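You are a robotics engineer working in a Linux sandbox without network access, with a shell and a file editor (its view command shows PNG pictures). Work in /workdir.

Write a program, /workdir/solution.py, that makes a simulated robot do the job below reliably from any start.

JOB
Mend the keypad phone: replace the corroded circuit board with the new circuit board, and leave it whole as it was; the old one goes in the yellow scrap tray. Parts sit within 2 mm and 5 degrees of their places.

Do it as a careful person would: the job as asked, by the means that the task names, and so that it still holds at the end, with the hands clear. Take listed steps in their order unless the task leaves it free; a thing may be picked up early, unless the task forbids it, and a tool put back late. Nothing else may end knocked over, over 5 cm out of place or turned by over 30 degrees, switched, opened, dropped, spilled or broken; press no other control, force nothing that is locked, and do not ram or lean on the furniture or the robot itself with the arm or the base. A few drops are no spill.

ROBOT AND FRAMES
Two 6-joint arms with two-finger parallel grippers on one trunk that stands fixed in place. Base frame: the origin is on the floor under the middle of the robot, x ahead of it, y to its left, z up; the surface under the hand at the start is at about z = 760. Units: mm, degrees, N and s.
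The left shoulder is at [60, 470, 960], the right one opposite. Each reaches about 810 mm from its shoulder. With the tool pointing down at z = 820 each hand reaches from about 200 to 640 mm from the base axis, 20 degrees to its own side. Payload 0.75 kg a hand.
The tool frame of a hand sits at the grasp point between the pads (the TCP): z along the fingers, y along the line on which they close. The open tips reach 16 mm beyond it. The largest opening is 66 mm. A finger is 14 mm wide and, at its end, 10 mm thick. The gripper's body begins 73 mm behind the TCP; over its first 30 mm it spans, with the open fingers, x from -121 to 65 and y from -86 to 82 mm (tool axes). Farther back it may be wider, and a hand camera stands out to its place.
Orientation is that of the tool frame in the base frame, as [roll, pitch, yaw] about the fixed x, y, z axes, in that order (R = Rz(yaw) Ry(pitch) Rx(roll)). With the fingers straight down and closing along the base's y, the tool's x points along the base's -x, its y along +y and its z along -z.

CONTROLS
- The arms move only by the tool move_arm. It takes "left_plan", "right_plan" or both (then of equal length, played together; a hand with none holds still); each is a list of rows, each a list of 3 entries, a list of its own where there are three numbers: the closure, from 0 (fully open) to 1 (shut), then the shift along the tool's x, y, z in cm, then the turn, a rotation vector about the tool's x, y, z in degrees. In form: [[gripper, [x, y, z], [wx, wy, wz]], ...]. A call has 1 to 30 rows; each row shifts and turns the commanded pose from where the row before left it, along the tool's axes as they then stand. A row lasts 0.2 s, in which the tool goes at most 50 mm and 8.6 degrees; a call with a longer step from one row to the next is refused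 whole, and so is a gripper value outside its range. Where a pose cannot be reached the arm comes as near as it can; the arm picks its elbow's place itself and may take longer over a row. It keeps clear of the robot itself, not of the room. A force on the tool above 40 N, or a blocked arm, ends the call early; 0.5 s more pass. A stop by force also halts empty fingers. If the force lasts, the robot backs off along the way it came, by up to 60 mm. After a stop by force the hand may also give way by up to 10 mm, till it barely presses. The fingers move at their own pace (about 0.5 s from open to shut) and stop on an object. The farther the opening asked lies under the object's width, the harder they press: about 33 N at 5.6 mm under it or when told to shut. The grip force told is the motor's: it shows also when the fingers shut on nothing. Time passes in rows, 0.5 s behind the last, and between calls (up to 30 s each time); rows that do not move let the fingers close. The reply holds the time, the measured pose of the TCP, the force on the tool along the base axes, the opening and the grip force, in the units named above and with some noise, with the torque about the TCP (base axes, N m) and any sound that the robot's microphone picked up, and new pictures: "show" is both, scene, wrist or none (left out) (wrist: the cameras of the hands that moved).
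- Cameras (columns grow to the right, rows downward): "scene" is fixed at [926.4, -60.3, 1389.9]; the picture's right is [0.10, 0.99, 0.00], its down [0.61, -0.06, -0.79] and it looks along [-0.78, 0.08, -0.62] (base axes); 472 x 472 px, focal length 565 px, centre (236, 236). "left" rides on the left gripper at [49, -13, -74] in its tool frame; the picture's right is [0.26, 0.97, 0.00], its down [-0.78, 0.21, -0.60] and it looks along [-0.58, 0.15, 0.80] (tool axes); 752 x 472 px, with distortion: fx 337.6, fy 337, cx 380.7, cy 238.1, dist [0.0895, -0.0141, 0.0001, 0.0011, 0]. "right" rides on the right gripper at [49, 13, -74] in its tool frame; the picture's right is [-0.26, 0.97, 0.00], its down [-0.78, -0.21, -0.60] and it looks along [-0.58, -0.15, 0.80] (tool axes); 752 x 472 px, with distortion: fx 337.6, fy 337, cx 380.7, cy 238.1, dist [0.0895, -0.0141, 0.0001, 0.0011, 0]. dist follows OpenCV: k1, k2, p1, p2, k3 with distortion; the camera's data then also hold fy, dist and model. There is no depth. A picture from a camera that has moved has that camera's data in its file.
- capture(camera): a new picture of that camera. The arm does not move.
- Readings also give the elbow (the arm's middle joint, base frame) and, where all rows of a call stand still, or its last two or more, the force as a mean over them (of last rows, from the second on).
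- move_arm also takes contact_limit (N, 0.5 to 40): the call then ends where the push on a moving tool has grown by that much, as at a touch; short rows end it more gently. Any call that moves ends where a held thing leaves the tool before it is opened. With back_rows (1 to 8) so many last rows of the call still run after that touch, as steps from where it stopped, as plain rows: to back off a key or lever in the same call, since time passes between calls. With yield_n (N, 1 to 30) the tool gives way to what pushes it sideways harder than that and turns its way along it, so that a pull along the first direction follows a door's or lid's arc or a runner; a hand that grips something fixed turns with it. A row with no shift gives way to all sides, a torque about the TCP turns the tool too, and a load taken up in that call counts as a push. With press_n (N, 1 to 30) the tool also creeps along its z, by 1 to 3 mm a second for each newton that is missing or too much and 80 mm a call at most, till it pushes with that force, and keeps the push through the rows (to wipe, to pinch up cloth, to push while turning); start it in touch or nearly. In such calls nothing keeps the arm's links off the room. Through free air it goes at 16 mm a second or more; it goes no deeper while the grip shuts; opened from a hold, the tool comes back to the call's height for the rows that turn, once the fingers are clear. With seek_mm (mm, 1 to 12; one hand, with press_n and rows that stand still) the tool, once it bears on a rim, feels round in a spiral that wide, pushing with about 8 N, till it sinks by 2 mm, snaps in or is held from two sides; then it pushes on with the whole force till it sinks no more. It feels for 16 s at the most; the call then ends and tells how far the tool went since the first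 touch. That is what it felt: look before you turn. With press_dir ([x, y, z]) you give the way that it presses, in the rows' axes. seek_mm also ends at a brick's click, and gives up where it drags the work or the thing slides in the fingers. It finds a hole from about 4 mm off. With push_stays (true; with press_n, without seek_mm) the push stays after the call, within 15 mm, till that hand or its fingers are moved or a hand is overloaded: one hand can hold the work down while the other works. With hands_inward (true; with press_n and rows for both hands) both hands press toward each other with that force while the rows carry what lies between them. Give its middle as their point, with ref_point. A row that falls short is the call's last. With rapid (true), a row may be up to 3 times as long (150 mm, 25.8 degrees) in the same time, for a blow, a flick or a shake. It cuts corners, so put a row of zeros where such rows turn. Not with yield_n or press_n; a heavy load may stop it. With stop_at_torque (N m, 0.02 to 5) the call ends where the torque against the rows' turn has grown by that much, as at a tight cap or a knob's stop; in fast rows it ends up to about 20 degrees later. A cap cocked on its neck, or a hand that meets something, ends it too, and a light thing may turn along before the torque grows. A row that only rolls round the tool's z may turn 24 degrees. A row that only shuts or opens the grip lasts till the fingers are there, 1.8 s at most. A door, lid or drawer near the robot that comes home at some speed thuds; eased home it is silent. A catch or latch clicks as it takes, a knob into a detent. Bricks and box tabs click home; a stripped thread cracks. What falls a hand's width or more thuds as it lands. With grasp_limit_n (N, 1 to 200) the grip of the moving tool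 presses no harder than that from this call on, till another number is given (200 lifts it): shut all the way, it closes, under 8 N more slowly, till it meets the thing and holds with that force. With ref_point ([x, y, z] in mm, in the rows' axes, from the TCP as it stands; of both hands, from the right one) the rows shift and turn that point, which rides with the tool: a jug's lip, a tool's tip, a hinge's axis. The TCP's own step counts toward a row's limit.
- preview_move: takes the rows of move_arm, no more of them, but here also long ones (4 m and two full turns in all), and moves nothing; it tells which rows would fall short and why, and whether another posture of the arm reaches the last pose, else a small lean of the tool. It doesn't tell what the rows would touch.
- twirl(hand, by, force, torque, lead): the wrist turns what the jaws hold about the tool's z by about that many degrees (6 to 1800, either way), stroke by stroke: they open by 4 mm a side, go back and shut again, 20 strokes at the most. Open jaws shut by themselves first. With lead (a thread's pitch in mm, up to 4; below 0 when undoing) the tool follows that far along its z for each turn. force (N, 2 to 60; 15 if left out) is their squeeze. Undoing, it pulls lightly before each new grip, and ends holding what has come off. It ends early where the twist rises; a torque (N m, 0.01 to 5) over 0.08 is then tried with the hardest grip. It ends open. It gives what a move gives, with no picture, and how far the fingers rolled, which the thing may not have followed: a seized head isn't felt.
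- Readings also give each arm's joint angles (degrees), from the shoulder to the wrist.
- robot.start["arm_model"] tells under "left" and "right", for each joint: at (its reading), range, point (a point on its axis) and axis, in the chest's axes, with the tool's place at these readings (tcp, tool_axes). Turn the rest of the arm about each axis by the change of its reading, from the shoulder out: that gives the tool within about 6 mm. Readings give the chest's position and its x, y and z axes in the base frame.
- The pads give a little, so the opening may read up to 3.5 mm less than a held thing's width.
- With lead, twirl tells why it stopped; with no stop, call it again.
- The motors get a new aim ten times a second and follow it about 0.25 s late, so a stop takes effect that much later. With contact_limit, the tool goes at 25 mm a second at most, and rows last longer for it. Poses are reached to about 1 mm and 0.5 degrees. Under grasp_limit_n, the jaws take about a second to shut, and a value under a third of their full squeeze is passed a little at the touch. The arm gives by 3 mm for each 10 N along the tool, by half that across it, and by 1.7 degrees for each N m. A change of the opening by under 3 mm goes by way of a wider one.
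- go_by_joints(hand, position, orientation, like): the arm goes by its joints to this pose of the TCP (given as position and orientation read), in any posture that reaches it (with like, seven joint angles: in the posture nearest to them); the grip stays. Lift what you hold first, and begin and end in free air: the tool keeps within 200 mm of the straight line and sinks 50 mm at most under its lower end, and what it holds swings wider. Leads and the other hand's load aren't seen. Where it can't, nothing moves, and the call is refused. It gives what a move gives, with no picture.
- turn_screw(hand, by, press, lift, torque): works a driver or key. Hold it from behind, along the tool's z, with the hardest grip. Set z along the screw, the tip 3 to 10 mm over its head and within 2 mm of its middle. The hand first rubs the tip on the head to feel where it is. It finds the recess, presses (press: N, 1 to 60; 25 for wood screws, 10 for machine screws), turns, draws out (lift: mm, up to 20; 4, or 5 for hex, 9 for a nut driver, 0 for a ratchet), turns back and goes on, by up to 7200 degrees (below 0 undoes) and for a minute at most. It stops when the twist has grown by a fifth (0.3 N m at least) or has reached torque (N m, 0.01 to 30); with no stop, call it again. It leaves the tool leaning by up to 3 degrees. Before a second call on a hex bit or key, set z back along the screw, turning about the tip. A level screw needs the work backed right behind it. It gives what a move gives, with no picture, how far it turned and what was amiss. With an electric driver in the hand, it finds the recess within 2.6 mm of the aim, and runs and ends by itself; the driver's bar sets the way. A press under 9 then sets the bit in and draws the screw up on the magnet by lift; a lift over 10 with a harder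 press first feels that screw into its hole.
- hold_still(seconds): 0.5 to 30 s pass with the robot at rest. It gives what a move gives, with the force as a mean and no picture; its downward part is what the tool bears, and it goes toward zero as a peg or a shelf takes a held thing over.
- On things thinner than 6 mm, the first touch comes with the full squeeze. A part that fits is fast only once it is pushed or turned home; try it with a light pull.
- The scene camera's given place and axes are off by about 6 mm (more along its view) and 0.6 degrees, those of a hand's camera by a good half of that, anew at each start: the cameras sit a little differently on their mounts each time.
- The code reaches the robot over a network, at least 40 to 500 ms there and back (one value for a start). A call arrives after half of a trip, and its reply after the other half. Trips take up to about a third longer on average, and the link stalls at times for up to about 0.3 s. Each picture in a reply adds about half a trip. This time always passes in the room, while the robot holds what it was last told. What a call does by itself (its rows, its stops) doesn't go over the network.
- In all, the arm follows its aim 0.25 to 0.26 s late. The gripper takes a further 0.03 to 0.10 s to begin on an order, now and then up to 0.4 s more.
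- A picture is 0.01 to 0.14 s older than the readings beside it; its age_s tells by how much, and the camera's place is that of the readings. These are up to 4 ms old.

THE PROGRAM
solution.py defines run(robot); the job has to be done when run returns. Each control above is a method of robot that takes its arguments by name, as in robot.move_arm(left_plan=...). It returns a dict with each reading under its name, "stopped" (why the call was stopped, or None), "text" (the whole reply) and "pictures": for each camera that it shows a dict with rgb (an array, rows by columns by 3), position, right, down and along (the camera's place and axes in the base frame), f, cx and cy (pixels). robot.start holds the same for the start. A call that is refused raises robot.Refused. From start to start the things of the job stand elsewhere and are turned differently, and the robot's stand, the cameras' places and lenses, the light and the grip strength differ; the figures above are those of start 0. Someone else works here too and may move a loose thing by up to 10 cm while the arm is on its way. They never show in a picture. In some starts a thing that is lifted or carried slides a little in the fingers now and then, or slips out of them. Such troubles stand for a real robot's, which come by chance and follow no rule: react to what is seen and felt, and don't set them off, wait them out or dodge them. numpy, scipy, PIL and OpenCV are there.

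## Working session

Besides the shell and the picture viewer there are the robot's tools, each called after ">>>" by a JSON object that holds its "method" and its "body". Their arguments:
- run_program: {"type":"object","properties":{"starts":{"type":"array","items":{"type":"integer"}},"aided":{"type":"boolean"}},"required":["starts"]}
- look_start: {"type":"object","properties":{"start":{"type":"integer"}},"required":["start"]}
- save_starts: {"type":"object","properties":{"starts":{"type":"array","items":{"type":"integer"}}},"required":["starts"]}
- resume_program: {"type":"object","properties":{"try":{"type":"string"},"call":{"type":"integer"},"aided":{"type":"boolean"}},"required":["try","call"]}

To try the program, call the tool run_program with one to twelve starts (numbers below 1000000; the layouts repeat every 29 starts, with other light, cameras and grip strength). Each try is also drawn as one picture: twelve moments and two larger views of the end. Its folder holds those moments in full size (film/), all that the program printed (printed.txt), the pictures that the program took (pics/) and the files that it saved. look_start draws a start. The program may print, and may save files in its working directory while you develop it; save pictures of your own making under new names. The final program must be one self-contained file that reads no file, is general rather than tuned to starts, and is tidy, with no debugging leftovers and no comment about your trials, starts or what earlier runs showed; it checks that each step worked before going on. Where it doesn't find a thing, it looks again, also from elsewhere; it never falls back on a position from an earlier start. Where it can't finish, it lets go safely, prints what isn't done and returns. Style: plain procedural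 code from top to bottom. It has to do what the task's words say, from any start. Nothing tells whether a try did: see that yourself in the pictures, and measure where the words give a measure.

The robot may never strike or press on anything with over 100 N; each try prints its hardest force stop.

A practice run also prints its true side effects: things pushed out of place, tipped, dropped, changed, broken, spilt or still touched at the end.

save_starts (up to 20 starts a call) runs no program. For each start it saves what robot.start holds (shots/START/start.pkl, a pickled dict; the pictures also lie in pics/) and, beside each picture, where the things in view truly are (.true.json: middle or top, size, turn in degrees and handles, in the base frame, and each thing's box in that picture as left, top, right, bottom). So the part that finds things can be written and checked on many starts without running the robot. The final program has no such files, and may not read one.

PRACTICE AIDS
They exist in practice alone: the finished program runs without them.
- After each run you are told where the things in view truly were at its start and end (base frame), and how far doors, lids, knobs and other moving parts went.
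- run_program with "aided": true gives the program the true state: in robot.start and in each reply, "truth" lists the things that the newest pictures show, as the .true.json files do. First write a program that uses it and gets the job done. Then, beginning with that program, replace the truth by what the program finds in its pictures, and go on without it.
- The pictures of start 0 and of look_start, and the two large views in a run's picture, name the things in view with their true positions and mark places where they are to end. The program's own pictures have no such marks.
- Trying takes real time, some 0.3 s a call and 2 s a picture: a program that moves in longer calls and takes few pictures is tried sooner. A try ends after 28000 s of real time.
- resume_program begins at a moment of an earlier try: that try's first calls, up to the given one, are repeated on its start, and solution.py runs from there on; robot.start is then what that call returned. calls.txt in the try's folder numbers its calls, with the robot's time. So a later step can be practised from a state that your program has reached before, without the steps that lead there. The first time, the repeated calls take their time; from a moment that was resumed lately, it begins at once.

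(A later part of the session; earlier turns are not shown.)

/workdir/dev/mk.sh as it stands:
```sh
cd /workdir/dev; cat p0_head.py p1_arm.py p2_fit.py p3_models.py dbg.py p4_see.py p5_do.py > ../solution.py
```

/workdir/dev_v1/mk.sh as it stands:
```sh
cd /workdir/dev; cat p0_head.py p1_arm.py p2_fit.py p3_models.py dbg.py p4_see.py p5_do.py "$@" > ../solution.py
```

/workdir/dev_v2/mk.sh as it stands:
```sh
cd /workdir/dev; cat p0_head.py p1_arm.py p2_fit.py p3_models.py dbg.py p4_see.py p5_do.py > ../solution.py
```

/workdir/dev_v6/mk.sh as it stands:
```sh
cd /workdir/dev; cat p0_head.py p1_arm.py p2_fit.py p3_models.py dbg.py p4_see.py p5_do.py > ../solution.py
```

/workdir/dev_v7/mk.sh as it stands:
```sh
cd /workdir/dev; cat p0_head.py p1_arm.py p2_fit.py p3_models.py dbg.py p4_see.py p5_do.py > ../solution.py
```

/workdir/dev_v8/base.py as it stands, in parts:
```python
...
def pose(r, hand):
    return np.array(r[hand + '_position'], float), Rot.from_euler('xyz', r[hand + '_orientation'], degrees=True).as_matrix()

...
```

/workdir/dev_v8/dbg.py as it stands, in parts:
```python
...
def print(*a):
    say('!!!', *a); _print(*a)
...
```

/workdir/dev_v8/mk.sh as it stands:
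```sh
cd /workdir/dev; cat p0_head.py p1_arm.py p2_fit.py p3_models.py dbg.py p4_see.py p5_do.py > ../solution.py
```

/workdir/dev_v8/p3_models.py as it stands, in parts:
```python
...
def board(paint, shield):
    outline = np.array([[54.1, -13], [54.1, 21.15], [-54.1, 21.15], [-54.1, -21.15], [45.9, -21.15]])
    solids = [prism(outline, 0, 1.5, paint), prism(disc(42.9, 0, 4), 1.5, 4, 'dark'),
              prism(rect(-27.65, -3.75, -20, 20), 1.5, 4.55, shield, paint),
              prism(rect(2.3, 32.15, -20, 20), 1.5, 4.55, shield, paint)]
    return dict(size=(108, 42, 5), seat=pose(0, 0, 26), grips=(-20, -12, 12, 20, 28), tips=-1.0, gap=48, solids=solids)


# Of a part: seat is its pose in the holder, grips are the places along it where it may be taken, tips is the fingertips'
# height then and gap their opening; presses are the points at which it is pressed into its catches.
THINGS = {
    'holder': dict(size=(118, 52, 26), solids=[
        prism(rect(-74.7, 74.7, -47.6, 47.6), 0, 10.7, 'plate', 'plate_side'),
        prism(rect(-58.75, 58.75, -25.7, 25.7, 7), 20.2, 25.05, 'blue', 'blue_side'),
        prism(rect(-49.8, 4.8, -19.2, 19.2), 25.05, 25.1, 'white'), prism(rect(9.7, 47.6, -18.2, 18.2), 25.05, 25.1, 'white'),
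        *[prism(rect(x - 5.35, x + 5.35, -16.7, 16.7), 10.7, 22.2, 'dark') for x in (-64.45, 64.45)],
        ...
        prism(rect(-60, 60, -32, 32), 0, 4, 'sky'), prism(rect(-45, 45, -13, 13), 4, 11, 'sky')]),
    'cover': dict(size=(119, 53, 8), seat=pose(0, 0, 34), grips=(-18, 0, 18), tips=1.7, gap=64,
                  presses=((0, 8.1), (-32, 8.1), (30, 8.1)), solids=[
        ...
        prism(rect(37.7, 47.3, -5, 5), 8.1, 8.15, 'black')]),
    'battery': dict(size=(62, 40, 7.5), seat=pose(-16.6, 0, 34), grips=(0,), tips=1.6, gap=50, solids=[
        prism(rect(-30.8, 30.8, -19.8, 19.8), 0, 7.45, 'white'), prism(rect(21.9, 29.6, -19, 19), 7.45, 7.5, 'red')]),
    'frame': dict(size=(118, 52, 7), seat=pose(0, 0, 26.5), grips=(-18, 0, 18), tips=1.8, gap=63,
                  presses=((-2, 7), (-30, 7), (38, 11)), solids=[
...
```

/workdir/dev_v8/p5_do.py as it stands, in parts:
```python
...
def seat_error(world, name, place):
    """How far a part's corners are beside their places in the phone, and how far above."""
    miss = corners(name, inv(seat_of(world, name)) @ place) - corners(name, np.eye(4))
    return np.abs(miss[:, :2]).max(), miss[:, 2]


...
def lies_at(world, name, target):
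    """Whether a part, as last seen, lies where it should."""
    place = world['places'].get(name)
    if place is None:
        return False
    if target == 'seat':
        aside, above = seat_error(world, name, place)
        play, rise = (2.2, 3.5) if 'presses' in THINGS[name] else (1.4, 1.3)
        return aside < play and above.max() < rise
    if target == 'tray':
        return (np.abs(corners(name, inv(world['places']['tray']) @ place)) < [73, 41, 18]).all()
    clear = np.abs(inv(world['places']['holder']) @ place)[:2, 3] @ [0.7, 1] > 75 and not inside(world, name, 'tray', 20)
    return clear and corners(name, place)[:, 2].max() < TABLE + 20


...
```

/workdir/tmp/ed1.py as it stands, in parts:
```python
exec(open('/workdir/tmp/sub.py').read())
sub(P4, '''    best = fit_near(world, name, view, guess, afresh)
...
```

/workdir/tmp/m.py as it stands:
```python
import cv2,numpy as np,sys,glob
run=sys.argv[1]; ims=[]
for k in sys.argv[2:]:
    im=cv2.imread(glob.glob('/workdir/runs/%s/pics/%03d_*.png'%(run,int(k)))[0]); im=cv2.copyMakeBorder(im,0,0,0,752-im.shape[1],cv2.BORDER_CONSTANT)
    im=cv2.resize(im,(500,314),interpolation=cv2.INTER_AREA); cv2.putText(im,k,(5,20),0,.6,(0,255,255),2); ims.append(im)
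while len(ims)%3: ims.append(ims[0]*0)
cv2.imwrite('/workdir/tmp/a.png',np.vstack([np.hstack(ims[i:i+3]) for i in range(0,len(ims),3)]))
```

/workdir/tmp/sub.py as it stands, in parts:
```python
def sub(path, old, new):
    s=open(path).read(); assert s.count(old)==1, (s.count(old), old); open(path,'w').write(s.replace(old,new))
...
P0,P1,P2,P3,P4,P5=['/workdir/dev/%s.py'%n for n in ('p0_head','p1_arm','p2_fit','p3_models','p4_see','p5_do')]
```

>>> {"method": "run_program", "body": {"starts": [153,163,164,165,166,167]}}

```text
start 153: the program ran to its end; ended at 688 s after 209 calls; force stops 0; side effects: none; picture: runs/050_start153/film.png
truly, at the start (base frame, mm): new circuit board middle [358.0, 191.0, 770.0], turned 53.0 degrees; inner frame middle [350.0, 50.0, 792.0], turned -90.0 degrees; blue back cover middle [350.0, 50.0, 798.0], turned -90.0 degrees; yellow scrap tray top [350.0, -115.0, 764.0], turned -90.0 degrees; yellow scrap tray middle [350.0, -115.0, 771.0], turned -90.0 degrees; keypad phone holder middle [350.0, 50.0, 774.0], turned -90.0 degrees; board rest middle [424.0, 179.0, 765.0], turned -65.0 degrees; charging plug middle [423.0, -280.0, 763.0], turned -90.0 degrees; spare battery middle [565.0, -140.0, 763.0], turned -90.0 degrees; spare battery middle [565.0, -75.0, 763.0], turned -90.0 degrees; phone with a flat battery middle [550.0, -210.0, 764.0], turned 90.0 degrees; spare battery middle [565.0, -10.0, 763.0], turned -90.0 degrees; charging cable middle [391.0, -363.0, 763.0]
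truly, at the end (base frame, mm): inner frame middle [350.0, 48.0, 792.0], turned -90.0 degrees; blue back cover middle [350.0, 48.0, 798.0], turned -90.0 degrees; corroded circuit board middle [349.0, -113.0, 767.0], turned -89.0 degrees; yellow scrap tray top [350.0, -110.0, 764.0], turned -91.0 degrees; charging cable middle [391.0, -363.0, 763.0]; charging plug middle [423.0, -280.0, 763.0], turned -90.0 degrees; board rest middle [424.0, 179.0, 765.0], turned -65.0 degrees; yellow scrap tray middle [350.0, -110.0, 771.0], turned -91.0 degrees; bench charger middle [490.0, -510.0, 777.0], turned -90.0 degrees; keypad phone holder middle [350.0, 48.0, 774.0], turned -90.0 degrees; phone with a flat battery middle [550.0, -210.0, 764.0], turned 90.0 degrees; warming plate key middle [610.0, -440.0, 788.0], slid to -0.0 (shut 0.0, open 2.0); spare battery middle [565.0, -140.0, 763.0], turned -90.0 degrees; screen warming plate middle [680.0, -370.0, 797.0], turned -90.0 degrees
truly, parts that move: warming plate key slides from 0 (shut) to 2 (open) mm: -0 at the start, -0 to -0 on the way, -0 at the end; short tweezers leg turns from 0 (shut) to 3 (open) degrees: -0 at the start, -0 to -0 on the way, -0 at the end
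the cover is not where it was
The phone is mended and the old board is in the tray.

start 163: the program ran to its end; ended at 649 s after 193 calls; force stops 0; side effects: none; picture: runs/050_start163/film.png
truly, at the start (base frame, mm): new circuit board middle [413.0, 207.0, 769.0], turned 85.0 degrees; inner frame middle [350.0, 50.0, 792.0], turned -90.0 degrees; blue back cover middle [350.0, 50.0, 798.0], turned -90.0 degrees; yellow scrap tray top [350.0, -115.0, 764.0], turned -90.0 degrees; board rest middle [370.0, 245.0, 765.0], turned -107.0 degrees; keypad phone holder middle [350.0, 50.0, 774.0], turned -90.0 degrees; yellow scrap tray middle [350.0, -115.0, 771.0], turned -90.0 degrees; charging plug middle [423.0, -280.0, 763.0], turned -90.0 degrees; spare battery middle [565.0, -10.0, 763.0], turned -90.0 degrees; spare battery middle [565.0, -75.0, 763.0], turned -90.0 degrees; spare battery middle [565.0, -140.0, 763.0], turned -90.0 degrees; phone with a flat battery middle [550.0, -210.0, 764.0], turned 90.0 degrees; charging cable middle [391.0, -363.0, 763.0]; finger cot box middle [690.0, 394.0, 778.0], turned -61.0 degrees; rubber band middle [734.0, 244.0, 761.0]
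truly, at the end (base frame, mm): inner frame middle [350.0, 49.0, 792.0], turned -90.0 degrees; blue back cover middle [350.0, 49.0, 798.0], turned -90.0 degrees; corroded circuit board middle [348.0, -115.0, 767.0], turned -91.0 degrees; yellow scrap tray top [350.0, -118.0, 764.0], turned -90.0 degrees; charging cable middle [391.0, -363.0, 763.0]; board rest middle [370.0, 245.0, 765.0], turned -107.0 degrees; charging plug middle [423.0, -280.0, 763.0], turned -90.0 degrees; yellow scrap tray middle [350.0, -118.0, 771.0], turned -90.0 degrees; bench charger middle [490.0, -510.0, 777.0], turned -90.0 degrees; keypad phone holder middle [350.0, 49.0, 774.0], turned -90.0 degrees; phone with a flat battery middle [550.0, -210.0, 764.0], turned 90.0 degrees; warming plate key middle [610.0, -440.0, 788.0], slid to -0.0 (shut 0.0, open 2.0); spare battery middle [565.0, -140.0, 763.0], turned -90.0 degrees
truly, parts that move: warming plate key slides from 0 (shut) to 2 (open) mm: -0 at the start, -0 to -0 on the way, -0 at the end
the left hand was stopped: stopped in row 13 (left hand): the held thing left the tool; the commanded pose is now the measured one
the left hand was stopped: stopped in row 6 (left hand): the held thing left the tool; the commanded pose is now the measured one
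The phone is mended and the old board is in the tray.

start 164: the program ran to its end; ended at 596 s after 183 calls; force stops 0; side effects: none; picture: runs/050_start164/film.png
truly, at the start (base frame, mm): new circuit board middle [524.0, 162.0, 768.0], turned -73.0 degrees; inner frame middle [450.0, 50.0, 792.0], turned -90.0 degrees; blue back cover middle [450.0, 50.0, 798.0], turned -90.0 degrees; yellow scrap tray top [450.0, -115.0, 764.0], turned -90.0 degrees; yellow scrap tray middle [450.0, -115.0, 771.0], turned -90.0 degrees; board rest middle [430.0, 183.0, 765.0], turned -103.0 degrees; keypad phone holder middle [450.0, 50.0, 774.0], turned -90.0 degrees; charging plug middle [523.0, -280.0, 763.0], turned -90.0 degrees; charging cable middle [491.0, -363.0, 763.0]; phone with a flat battery middle [650.0, -210.0, 764.0], turned 90.0 degrees; spare battery middle [665.0, -140.0, 763.0], turned -90.0 degrees; spare battery middle [665.0, -75.0, 763.0], turned -90.0 degrees; spare battery middle [665.0, -10.0, 763.0], turned -90.0 degrees
truly, at the end (base frame, mm): inner frame middle [450.0, 50.0, 792.0], turned -90.0 degrees; blue back cover middle [450.0, 50.0, 798.0], turned -90.0 degrees; corroded circuit board middle [449.0, -112.0, 767.0], turned -90.0 degrees; yellow scrap tray top [450.0, -114.0, 764.0], turned -90.0 degrees; board rest middle [430.0, 183.0, 765.0], turned -103.0 degrees; charging cable middle [491.0, -363.0, 763.0]; charging plug middle [523.0, -280.0, 763.0], turned -90.0 degrees; yellow scrap tray middle [450.0, -114.0, 771.0], turned -90.0 degrees; keypad phone holder middle [450.0, 50.0, 774.0], turned -90.0 degrees; bench charger middle [590.0, -510.0, 777.0], turned -90.0 degrees
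the left hand was stopped: stopped in row 8 (left hand): the held thing left the tool; the commanded pose is now the measured one
the left hand was stopped: stopped in row 7 (left hand): the held thing left the tool; the commanded pose is now the measured one
The phone is mended and the old board is in the tray.

start 165: the program ran to its end; ended at 564 s after 182 calls; force stops 0; side effects: none; picture: runs/050_start165/film.png
truly, at the start (base frame, mm): new circuit board middle [462.0, 180.0, 769.0], turned 19.0 degrees; inner frame middle [450.0, -50.0, 792.0], turned -90.0 degrees; blue back cover middle [450.0, -50.0, 798.0], turned -90.0 degrees; yellow scrap tray top [450.0, -215.0, 764.0], turned -90.0 degrees; yellow scrap tray middle [450.0, -215.0, 771.0], turned -90.0 degrees; keypad phone holder middle [450.0, -50.0, 774.0], turned -90.0 degrees; board rest middle [525.0, 133.0, 765.0], turned -99.0 degrees; charging plug middle [523.0, -380.0, 763.0], turned -90.0 degrees; spare battery middle [665.0, -175.0, 763.0], turned -90.0 degrees; spare battery middle [665.0, -110.0, 763.0], turned -90.0 degrees
truly, at the end (base frame, mm): new circuit board middle [450.0, -50.0, 789.0], turned -90.0 degrees; inner frame middle [450.0, -50.0, 792.0], turned -90.0 degrees; blue back cover middle [450.0, -50.0, 798.0], turned -90.0 degrees; corroded circuit board middle [450.0, -214.0, 767.0], turned -90.0 degrees; yellow scrap tray top [450.0, -215.0, 764.0], turned -90.0 degrees; yellow scrap tray middle [450.0, -215.0, 771.0], turned -90.0 degrees; charging plug middle [523.0, -380.0, 763.0], turned -90.0 degrees; charging cable middle [491.0, -463.0, 763.0]; board rest middle [525.0, 133.0, 765.0], turned -99.0 degrees; keypad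 phone holder middle [450.0, -50.0, 774.0], turned -90.0 degrees; phone with a flat battery middle [650.0, -310.0, 764.0], turned 90.0 degrees
truly, parts that move: warming plate key slides from 0 (shut) to 2 (open) mm: -0 at the start, -0 to -0 on the way, -0 at the end
the right hand was stopped: stopped in row 11 (right hand): the held thing left the tool; the commanded pose is now the measured one
The phone is mended and the old board is in the tray.

start 166: the program ran to its end; ended at 581 s after 192 calls; force stops 0; side effects: none; picture: runs/050_start166/film.png
truly, at the start (base frame, mm): new circuit board middle [397.0, 169.0, 765.0], turned -161.0 degrees; inner frame middle [450.0, -50.0, 792.0], turned -90.0 degrees; blue back cover middle [450.0, -50.0, 798.0], turned -90.0 degrees; yellow scrap tray top [450.0, -215.0, 764.0], turned -90.0 degrees; yellow scrap tray middle [450.0, -215.0, 771.0], turned -90.0 degrees; board rest middle [450.0, 95.0, 765.0], turned -90.0 degrees; keypad phone holder middle [450.0, -50.0, 774.0], turned -90.0 degrees; charging plug middle [523.0, -380.0, 763.0], turned -90.0 degrees; charging cable middle [491.0, -463.0, 763.0]; phone with a flat battery middle [650.0, -310.0, 764.0], turned 90.0 degrees; spare battery middle [665.0, -240.0, 763.0], turned -90.0 degrees; spare battery middle [665.0, -175.0, 763.0], turned -90.0 degrees; spare battery middle [665.0, -110.0, 763.0], turned -90.0 degrees
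truly, at the end (base frame, mm): new circuit board middle [450.0, -51.0, 789.0], turned -90.0 degrees; inner frame middle [450.0, -51.0, 792.0], turned -90.0 degrees; blue back cover middle [450.0, -51.0, 798.0], turned -90.0 degrees; corroded circuit board middle [454.0, -215.0, 767.0], turned -90.0 degrees; yellow scrap tray top [450.0, -215.0, 764.0], turned -90.0 degrees; yellow scrap tray middle [450.0, -215.0, 771.0], turned -90.0 degrees; charging plug middle [523.0, -380.0, 763.0], turned -90.0 degrees; charging cable middle [491.0, -463.0, 763.0]; board rest middle [450.0, 95.0, 765.0], turned -90.0 degrees; keypad phone holder middle [450.0, -51.0, 774.0], turned -90.0 degrees; phone with a flat battery middle [650.0, -310.0, 764.0], turned 90.0 degrees
truly, parts that move: warming plate key slides from 0 (shut) to 2 (open) mm: -0 at the start, -0 to -0 on the way, -0 at the end
the right hand was stopped: stopped in row 5 (right hand): the held thing left the tool; the commanded pose is now the measured one
The phone is mended and the old board is in the tray.

start 167: the program ran to its end; ended at 618 s after 176 calls; force stops 0; side effects: none; picture: runs/050_start167/film.png
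truly, at the start (base frame, mm): new circuit board middle [453.0, 107.0, 771.0], turned -142.0 degrees; inner frame middle [450.0, -50.0, 792.0], turned -90.0 degrees; blue back cover middle [450.0, -50.0, 798.0], turned -90.0 degrees; yellow scrap tray top [450.0, -215.0, 764.0], turned -90.0 degrees; yellow scrap tray middle [450.0, -215.0, 771.0], turned -90.0 degrees; charging plug middle [523.0, -380.0, 763.0], turned -90.0 degrees; charging cable middle [491.0, -463.0, 763.0]; phone with a flat battery middle [650.0, -310.0, 764.0], turned 90.0 degrees; board rest middle [480.0, 134.0, 765.0], turned -89.0 degrees; keypad phone holder middle [450.0, -50.0, 774.0], turned -90.0 degrees; spare battery middle [665.0, -240.0, 763.0], turned -90.0 degrees; spare battery middle [665.0, -175.0, 763.0], turned -90.0 degrees; bench charger middle [590.0, -610.0, 777.0], turned -90.0 degrees; screen warming plate middle [780.0, -470.0, 797.0], turned -90.0 degrees
truly, at the end (base frame, mm): new circuit board middle [450.0, -50.0, 789.0], turned -90.0 degrees; inner frame middle [450.0, -50.0, 792.0], turned -90.0 degrees; blue back cover middle [450.0, -50.0, 798.0], turned -90.0 degrees; corroded circuit board middle [450.0, -213.0, 766.0], turned -90.0 degrees; yellow scrap tray top [450.0, -215.0, 764.0], turned -90.0 degrees; yellow scrap tray middle [450.0, -215.0, 771.0], turned -90.0 degrees; charging plug middle [523.0, -380.0, 763.0], turned -90.0 degrees; charging cable middle [491.0, -463.0, 763.0]; board rest middle [479.0, 133.0, 765.0], turned -89.0 degrees; keypad phone holder middle [450.0, -50.0, 774.0], turned -90.0 degrees; phone with a flat battery middle [650.0, -310.0, 764.0], turned 90.0 degrees
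truly, parts that move: warming plate key slides from 0 (shut) to 2 (open) mm: -0 at the start, -0 to -0 on the way, -0 at the end
The phone is mended and the old board is in the tray.
```

```bash
cd /workdir; grep -E "check|PLAN|!!!|find|seat[0-9]" runs/050_start153/trace.txt | sed -E 's/F \[[^]]*\] o [0-9.]+//' | cut -c1-200 | tail -62; echo; grep -h " check " runs/04[4-7]_*/trace.txt runs/050_*/trace.txt | grep -E "(battery|new board) [01]\.[0-9] " | sed -E 's/.*(battery|new board) ([0-9.]+) \[(.*)\]/\1|\2|\3/' | python -c "
import sys,numpy as np
d={}
for l in sys.stdin:
    n,a,z=l.split('|'); d.setdefault(n,[]).append((float(a),max(map(float,z.split()))))
for n,v in d.items():
    v=np.array(v); print(n,len(v),np.sort(v[:,0])[-12:],np.sort(v[:,1])[-14:])"
```

```text
find holder False  hol m1.10 0.89/0.69 [347.7  63.2 752.9   0.5  -0.1   0.3]
find tray False  tra m1.12 0.92/0.70 [ 341.4 -108.1  759.     0.6    1.8 -179.9]
find new board False  new m0.93 0.79/0.52 [350.5 198.3 763.3  -9.6   1.7 143.9]
find new board [350.5 198.3]  new m0.96 0.79/0.62 [348.7 197.4 770.9  -8.8   1.7 143.4]
find new board [350.   0.]  new m0.50 0.37/0.48 [564.4 -60.1 762.7  -1.7   5.   -1.9]
find new board [350. 170.]  new m0.95 0.79/0.62 [348.8 196.9 769.6  -8.    0.9 143.6]
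find new board [490.   0.]  new m1.09 0.90/0.71 [349.  199.  763.7 -10.2   2.7 143.4]
PLAN cover aside left 0 0 table 4.2 short 0.0
PLAN battery aside left 0 0 table 4.0 short 0.0
PLAN frame aside left 0 0 table 4.2 short 0.0
PLAN old board tray left -12 0 table 4.4 short 0.0
PLAN old board tray right -12 0 direct 1.0 short 0.0
PLAN new board seat left -12 180 table 6.0 short 0.0
PLAN new board seat left -20 0 direct 0.0 short 0.0
 99  464 l seat8  [ 0.9 -0.3  7.4 -0.1 -0.2 -0.2]    hol 0.94/0.87 new 0.82/0.85 hol 0.94/0.82 
100  465 l seat3  [-0.7  0.6  1.3  0.8  0.4  0.1]    new 0.83/0.82 hol 0.90/0.81 
101  467 l seat3  [-0.6 -0.4  2.7  0.2  0.5  0.1]    new 0.83/0.84 hol 0.91/0.82 
103  473 l check  [-0.3  0.1 -0.4 -0.2 -0.7  0.1]    hol 0.92/0.86 new board 0.3 [ 0.3  0.2 -1.2 -1. ]
PLAN frame seat left -18 0 direct 0.0 short 0.0
115  507 l seat8  [ 1.1 -0.6  7.8  0.  -0.2  0. ]    hol 0.85/0.87 fra 0.88/0.83 hol 0.91/0.84 
116  509 l seat3  [ 0.1  1.2  3.1  0.1 -0.1  0. ]    fra 0.92/0.83 hol 0.91/0.83 
117  511 l seat3  [ 0.5  1.3  3.3  0.1 -0.1  0. ]    fra 0.92/0.83 hol 0.91/0.83 
118  513 l seat3  [ 0.3  0.8  3.4  0.  -0.1  0. ]    fra 0.92/0.83 hol 0.90/0.81 
119  515 l seat3  [ 0.1  0.6  3.6 -0.1  0.   0. ]    fra 0.92/0.83 hol 0.91/0.79 
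121  520 l check  [-0.2 -0.1  1.3  0.1  0.4  0.1]    hol 0.88/0.88 frame 0.2 [0.9 0.9 1.7 1.6]
124  530 l check  [-0.1 -0.2  0.1  0.   0.3  0.1]    hol 0.84/0.87 frame 0.3 [-0.3 -0.3  0.4  0.4]
PLAN battery seat left 0 0 direct 0.0 short 0.0
135  563 l seat8  [ 0.5 -1.3  7.4 -0.1  0.1 -0.2]    hol 0.90/0.91 bat 0.88/0.83 hol 0.92/0.87 
136  565 l seat3  [ 2.  -1.6  5.4 -0.5 -0.1  0.2]    bat 0.88/0.81 hol 0.92/0.90 
137  567 l seat3  [ 1.5  0.1  4.2 -0.2 -0.2  0.2]    bat 0.88/0.85 hol 0.91/0.87 
138  569 l seat3  [ 1.   0.6  3.7 -0.1 -0.3  0.1]    bat 0.89/0.85 hol 0.92/0.89 
139  571 l seat3  [-0.4  1.1  1.6  0.2  0.   0.1]    bat 0.88/0.86 hol 0.91/0.86 
140  573 l seat3  [0.2 0.3 1.9 0.  0.  0.2]    bat 0.88/0.84 hol 0.91/0.87 
142  579 l check  [0.  0.3 1.2 0.  0.6 0.1]    hol 0.91/0.87 battery 0.3 [0.9 0.9 1.6 1.5]
PLAN battery seat left 0 0 direct 0.1 short 0.0
149  594 l seat8  [ 2.  -1.4  9.4 -0.3 -0.2  0. ]    hol 0.91/0.86 bat 0.88/0.83 hol 0.92/0.83 
150  596 l seat3  [ 1.  -0.4  3.7 -0.1  0.1  0. ]    bat 0.88/0.85 hol 0.92/0.88 
151  598 l seat3  [-0.1 -1.7  3.2 -0.2 -0.1  0. ]    bat 0.88/0.85 hol 0.92/0.89 
152  600 l seat3  [-0.7 -0.4  3.3  0.1  0.1  0. ]    bat 0.88/0.85 hol 0.93/0.86 
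154  606 l check  [-0.1 -0.2  0.6  0.   0.3  0.1]    hol 0.90/0.90 battery 0.3 [0.5 0.5 0.8 0.8]
PLAN cover seat left -18 0 direct 0.0 short 0.0
!!! the cover is not where it was
find cover [399.5 292.8]  cov m1.16 0.88/0.95 [331.  287.5 762.6  -0.7   1.4  -0.2]
PLAN cover seat left -18 0 direct 3.0 short 0.0
167  655 l seat8  [ 1.1 -2.1  7.5 -0.1 -0.4 -0.3]    hol 0.84/0.70 cov 0.91/0.86 hol 0.89/0.77 
168  657 l seat3  [ 0.   0.   3.9 -0.1 -0.1 -0.1]    cov 0.90/0.87 hol 0.89/0.82 
170  662 l check  [-0.7 -0.2  1.6  0.1  0.2 -0.1]    hol 0.93/0.87 cover 0.7 [1.3 1.3 1.8 1.8]
173  672 l check  [-0.1 -0.2  0.3  0.1  0.2 -0.1]    hol 0.84/0.88 cover 0.3 [-0.   0.1  0.5  0.4]
!!! The phone is mended and the old board is in the tray.

new board 54 [0.6 0.6 0.7 0.7 0.7 0.7 0.7 0.8 0.8 0.9 1.  1.1] [0.1 0.1 0.1 0.1 0.1 0.1 0.2 0.2 0.2 0.2 0.2 0.3 1.2 1.6]
battery 57 [0.4 0.5 0.5 0.5 0.5 0.5 0.6 0.6 0.6 0.6 0.7 0.8] [0.6 0.6 0.6 0.7 0.7 0.7 0.8 0.8 0.8 0.9 0.9 1.1 1.4 1.6]
```

```bash
cd /workdir; grep " check " runs/0[345]*/trace.txt | grep -E "(battery|new board) [0-9]\.[0-9] " | sed -E 's/runs\/([^\/]*).*check +(\[[^]]*\]).*(battery|new board) ([0-9.]+) \[(.*)\]/\1|\2|\3|\4|\5/' | python -c "
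import sys,numpy as np
n0={}
for l in sys.stdin:
    r,u,n,a,z=l.strip().split('|'); z=list(map(float,z.split())); n0[n]=n0.get(n,0)+1
    if max(z)>1.0 or float(a)>1.1: print(n,r,u,a,z)
print(n0)" | sort
```

```text
battery 034_start31 [ 0.   0.   0.8 -0.1  0.6  0. ] 0.1 [0.5, 0.4, 1.1, 1.2]
battery 036_start48 [ 0.2 -0.1  0.9  0.   0.4  0.2] 0.2 [0.7, 0.7, 1.1, 1.1]
battery 038_start68 [-0.4 -0.1  0.9 -0.2  1.5  0.1] 0.4 [0.2, 0.1, 1.6, 1.8]
battery 041_start100 [ 0.2  4.5  1.7  3.9 -0.1 -0.6] 4.9 [0.4, 3.1, 3.1, 0.3]
battery 041_start103 [-3.4 -5.6  2.8 -0.1 -0.3 -1.9] 6.6 [3.0, 3.0, 2.6, 2.7]
battery 041_start106 [ 0.7 -1.6  1.8 -3.7  0.   2.9] 3.2 [3.0, 0.5, 0.5, 3.1]
battery 044_start124 [-4.3 -0.8  2.  -0.1  3.1  1.8] 5.0 [0.4, 0.3, 3.7, 3.7]
battery 045_start89 [ 0.2 -0.2  0.9  0.1  0.3  0.9] 0.7 [0.7, 0.7, 1.1, 1.0]
battery 046_start133 [ 6.5 -1.5  2.4 -0.7 -2.8 -3. ] 7.7 [4.2, 3.8, 0.7, 1.1]
battery 046_start133 [-0.3  0.2  1.1  0.   0.5 -0.1] 0.4 [0.9, 0.8, 1.4, 1.4]
battery 050_start153 [0.  0.3 1.2 0.  0.6 0.1] 0.3 [0.9, 0.9, 1.6, 1.5]
new board 034_start31 [-0.8  0.   0.6 -1.4  0.1 -0.1] 0.8 [1.1, -0.0, 0.1, 1.2]
new board 034_start31 [-0.8 -0.1  0.7 -1.6  0.2 -0.3] 1.0 [1.1, -0.1, 0.2, 1.4]
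new board 046_start133 [-1.   0.   0.7  0.  -0.5 -0.1] 1.0 [1.2, 1.2, 0.3, 0.3]
new board 046_start133 [-1.1  0.1  0.8  0.6 -0.5  0. ] 1.1 [1.1, 1.6, 0.6, 0.1]
{'new board': 126, 'battery': 139}
```

```bash
cd /workdir; cat > tmp/ed.py <<'E'
exec(open('/workdir/tmp/sub.py').read())
sub(P5,"""        aside, above = seat_error(world, name, place)
        play, rise = (2.2, 3.5) if 'presses' in THINGS[name] else (1.4, 1.3)
        return aside < play and above.max() < rise
""","""        aside, above = seat_error(world, name, place)
        return aside < THINGS[name]['play'][0] and above.max() < THINGS[name]['play'][1]
""")
sub(P3,"""    return dict(size=(108, 42, 5), seat=pose(0, 0, 26), grips=(-20, -12, 12, 20, 28), tips=-1.0, gap=48, solids=solids)
""","""    return dict(size=(108, 42, 5), seat=pose(0, 0, 26), play=(1.4, 1.3), grips=(-20, -12, 12, 20, 28), tips=-1.0, gap=48,
                solids=solids)
""")
sub(P3,"""# Of a part: seat is its pose in the holder, grips are the places along it where it may be taken, tips is the fingertips'
# height then and gap their opening; presses are the points at which it is pressed into its catches.
""","""# Of a part: seat is its pose in the holder, and play how far beside and above that it may be seen when it lies there; grips
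# are the places along it where it may be taken, tips is the fingertips' height then and gap their opening; presses are the
# points at which it is pressed into its catches.
""")
sub(P3,"seat=pose(0, 0, 34), grips","seat=pose(0, 0, 34), play=(2.2, 3.5), grips")
sub(P3,"seat=pose(-16.6, 0, 34), grips","seat=pose(-16.6, 0, 34), play=(1.4, 2.4), grips")
sub(P3,"seat=pose(0, 0, 26.5), grips","seat=pose(0, 0, 26.5), play=(2.2, 3.5), grips")
E
python tmp/ed.py; grep -n "play" dev/p3_models.py dev/p5_do.py | cut -c1-170; ls runs/049_start151/pics | grep png | tr '\n' ' ' | sed 's/.png//g; s/_right/r/g; s/_left/l/g; s/_scene/s/g'
```

```text
dev/p3_models.py:10:    return dict(size=(108, 42, 5), seat=pose(0, 0, 26), play=(1.4, 1.3), grips=(-20, -12, 12, 20, 28), tips=-1.0, gap=48,
dev/p3_models.py:14:# Of a part: seat is its pose in the holder, and play how far beside and above that it may be seen when it lies there; grips
dev/p3_models.py:29:    'cover': dict(size=(119, 53, 8), seat=pose(0, 0, 34), play=(2.2, 3.5), grips=(-18, 0, 18), tips=1.7, gap=64,
dev/p3_models.py:33:    'battery': dict(size=(62, 40, 7.5), seat=pose(-16.6, 0, 34), play=(1.4, 2.4), grips=(0,), tips=1.6, gap=50, solids=[
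dev/p3_models.py:35:    'frame': dict(size=(118, 52, 7), seat=pose(0, 0, 26.5), play=(2.2, 3.5), grips=(-18, 0, 18), tips=1.8, gap=63,
dev/p5_do.py:421:        return aside < THINGS[name]['play'][0] and above.max() < THINGS[name]['play'][1]
000l 000r 000s 002l 004l 005l 008r 009r 010r 012s 013s 014s 015l 017l 018l 022r 023r 025r 027r 029r 031r 032r 034r 035r 038r 039r 041r 042r 043r 049r 050r 052r 054r 055r 056r 059r 060r 061r 063r 064r 065r 070r 071r 073r 074r 076r 077r 079r 080r 082r 083r 084r 085r 086r 091r 092r 094r 095r 096r 098r 099r 101r 102r 103r 108r 110l 112l 113l 114l 115l 118l 119l 120l 121l 122l 128l 130r 131r 133r 134r 136r 137r 138r 139r 141r 142r 143r 144r 145r 146r 147r 148r 151r 153r 154r 155r 157r 158r 159r 163r 164r 165r 166r 167r 170r 171r 172r 173r 174r 175r 176r 177r 178r 180r 181r 184r 189r 190r 192r 193r 195r 196r 197r 198r 199r 200r 204r 205r 206r 207r 208r 210r 212r 213r 214r 215r 216r 217r 220r 221r 222r 223r 224r 226r 227r 228r 230r 231r 232r 233r 234r 235r 236r 240r 244r 245r 
```

View /workdir/runs/049_start151/film.png

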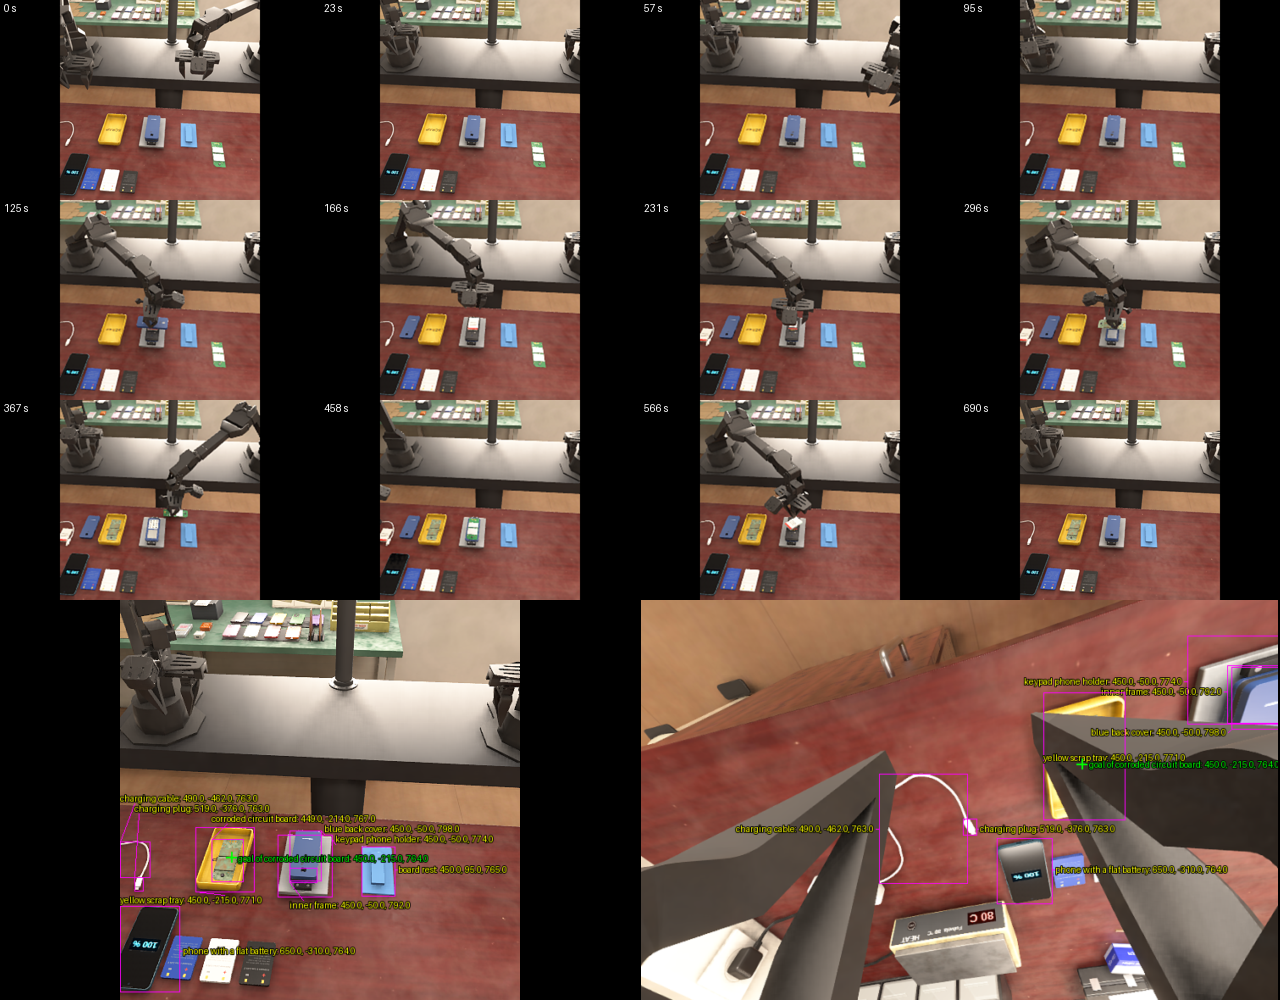

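```bash
cd /workdir; python tmp/m.py 049_start151 49 50 64 65 70 190 192 195 199
```

```text
(no output)
```

View /workdir/tmp/a.png

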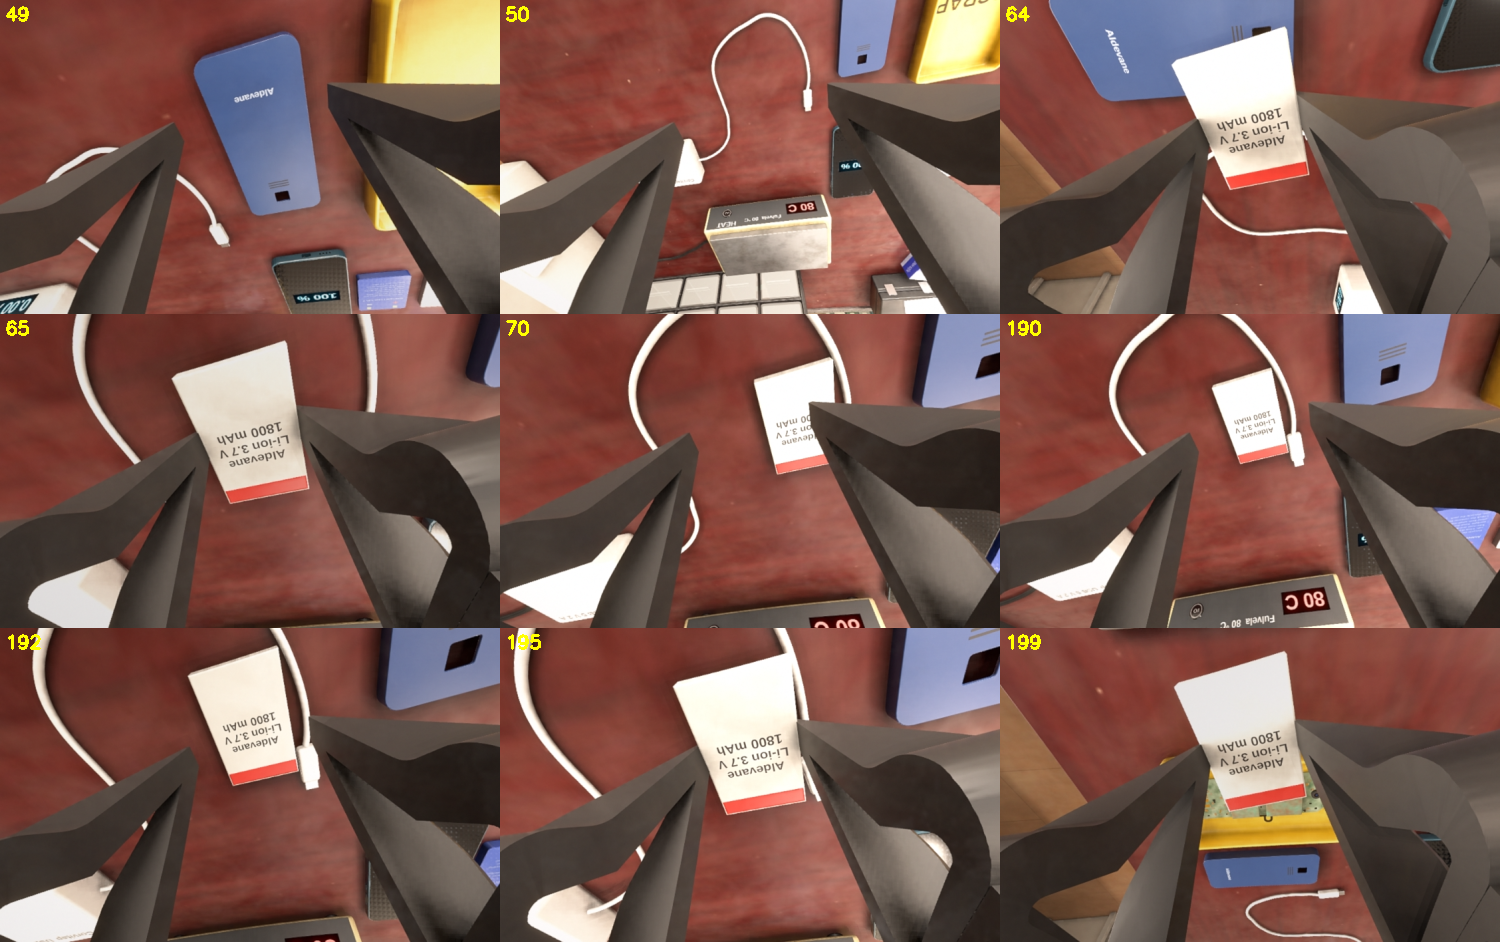

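```bash
cd /workdir; sh dev/mk.sh; python -c "import ast;ast.parse(open('/workdir/solution.py').read())"
```

```text
(no output)
```

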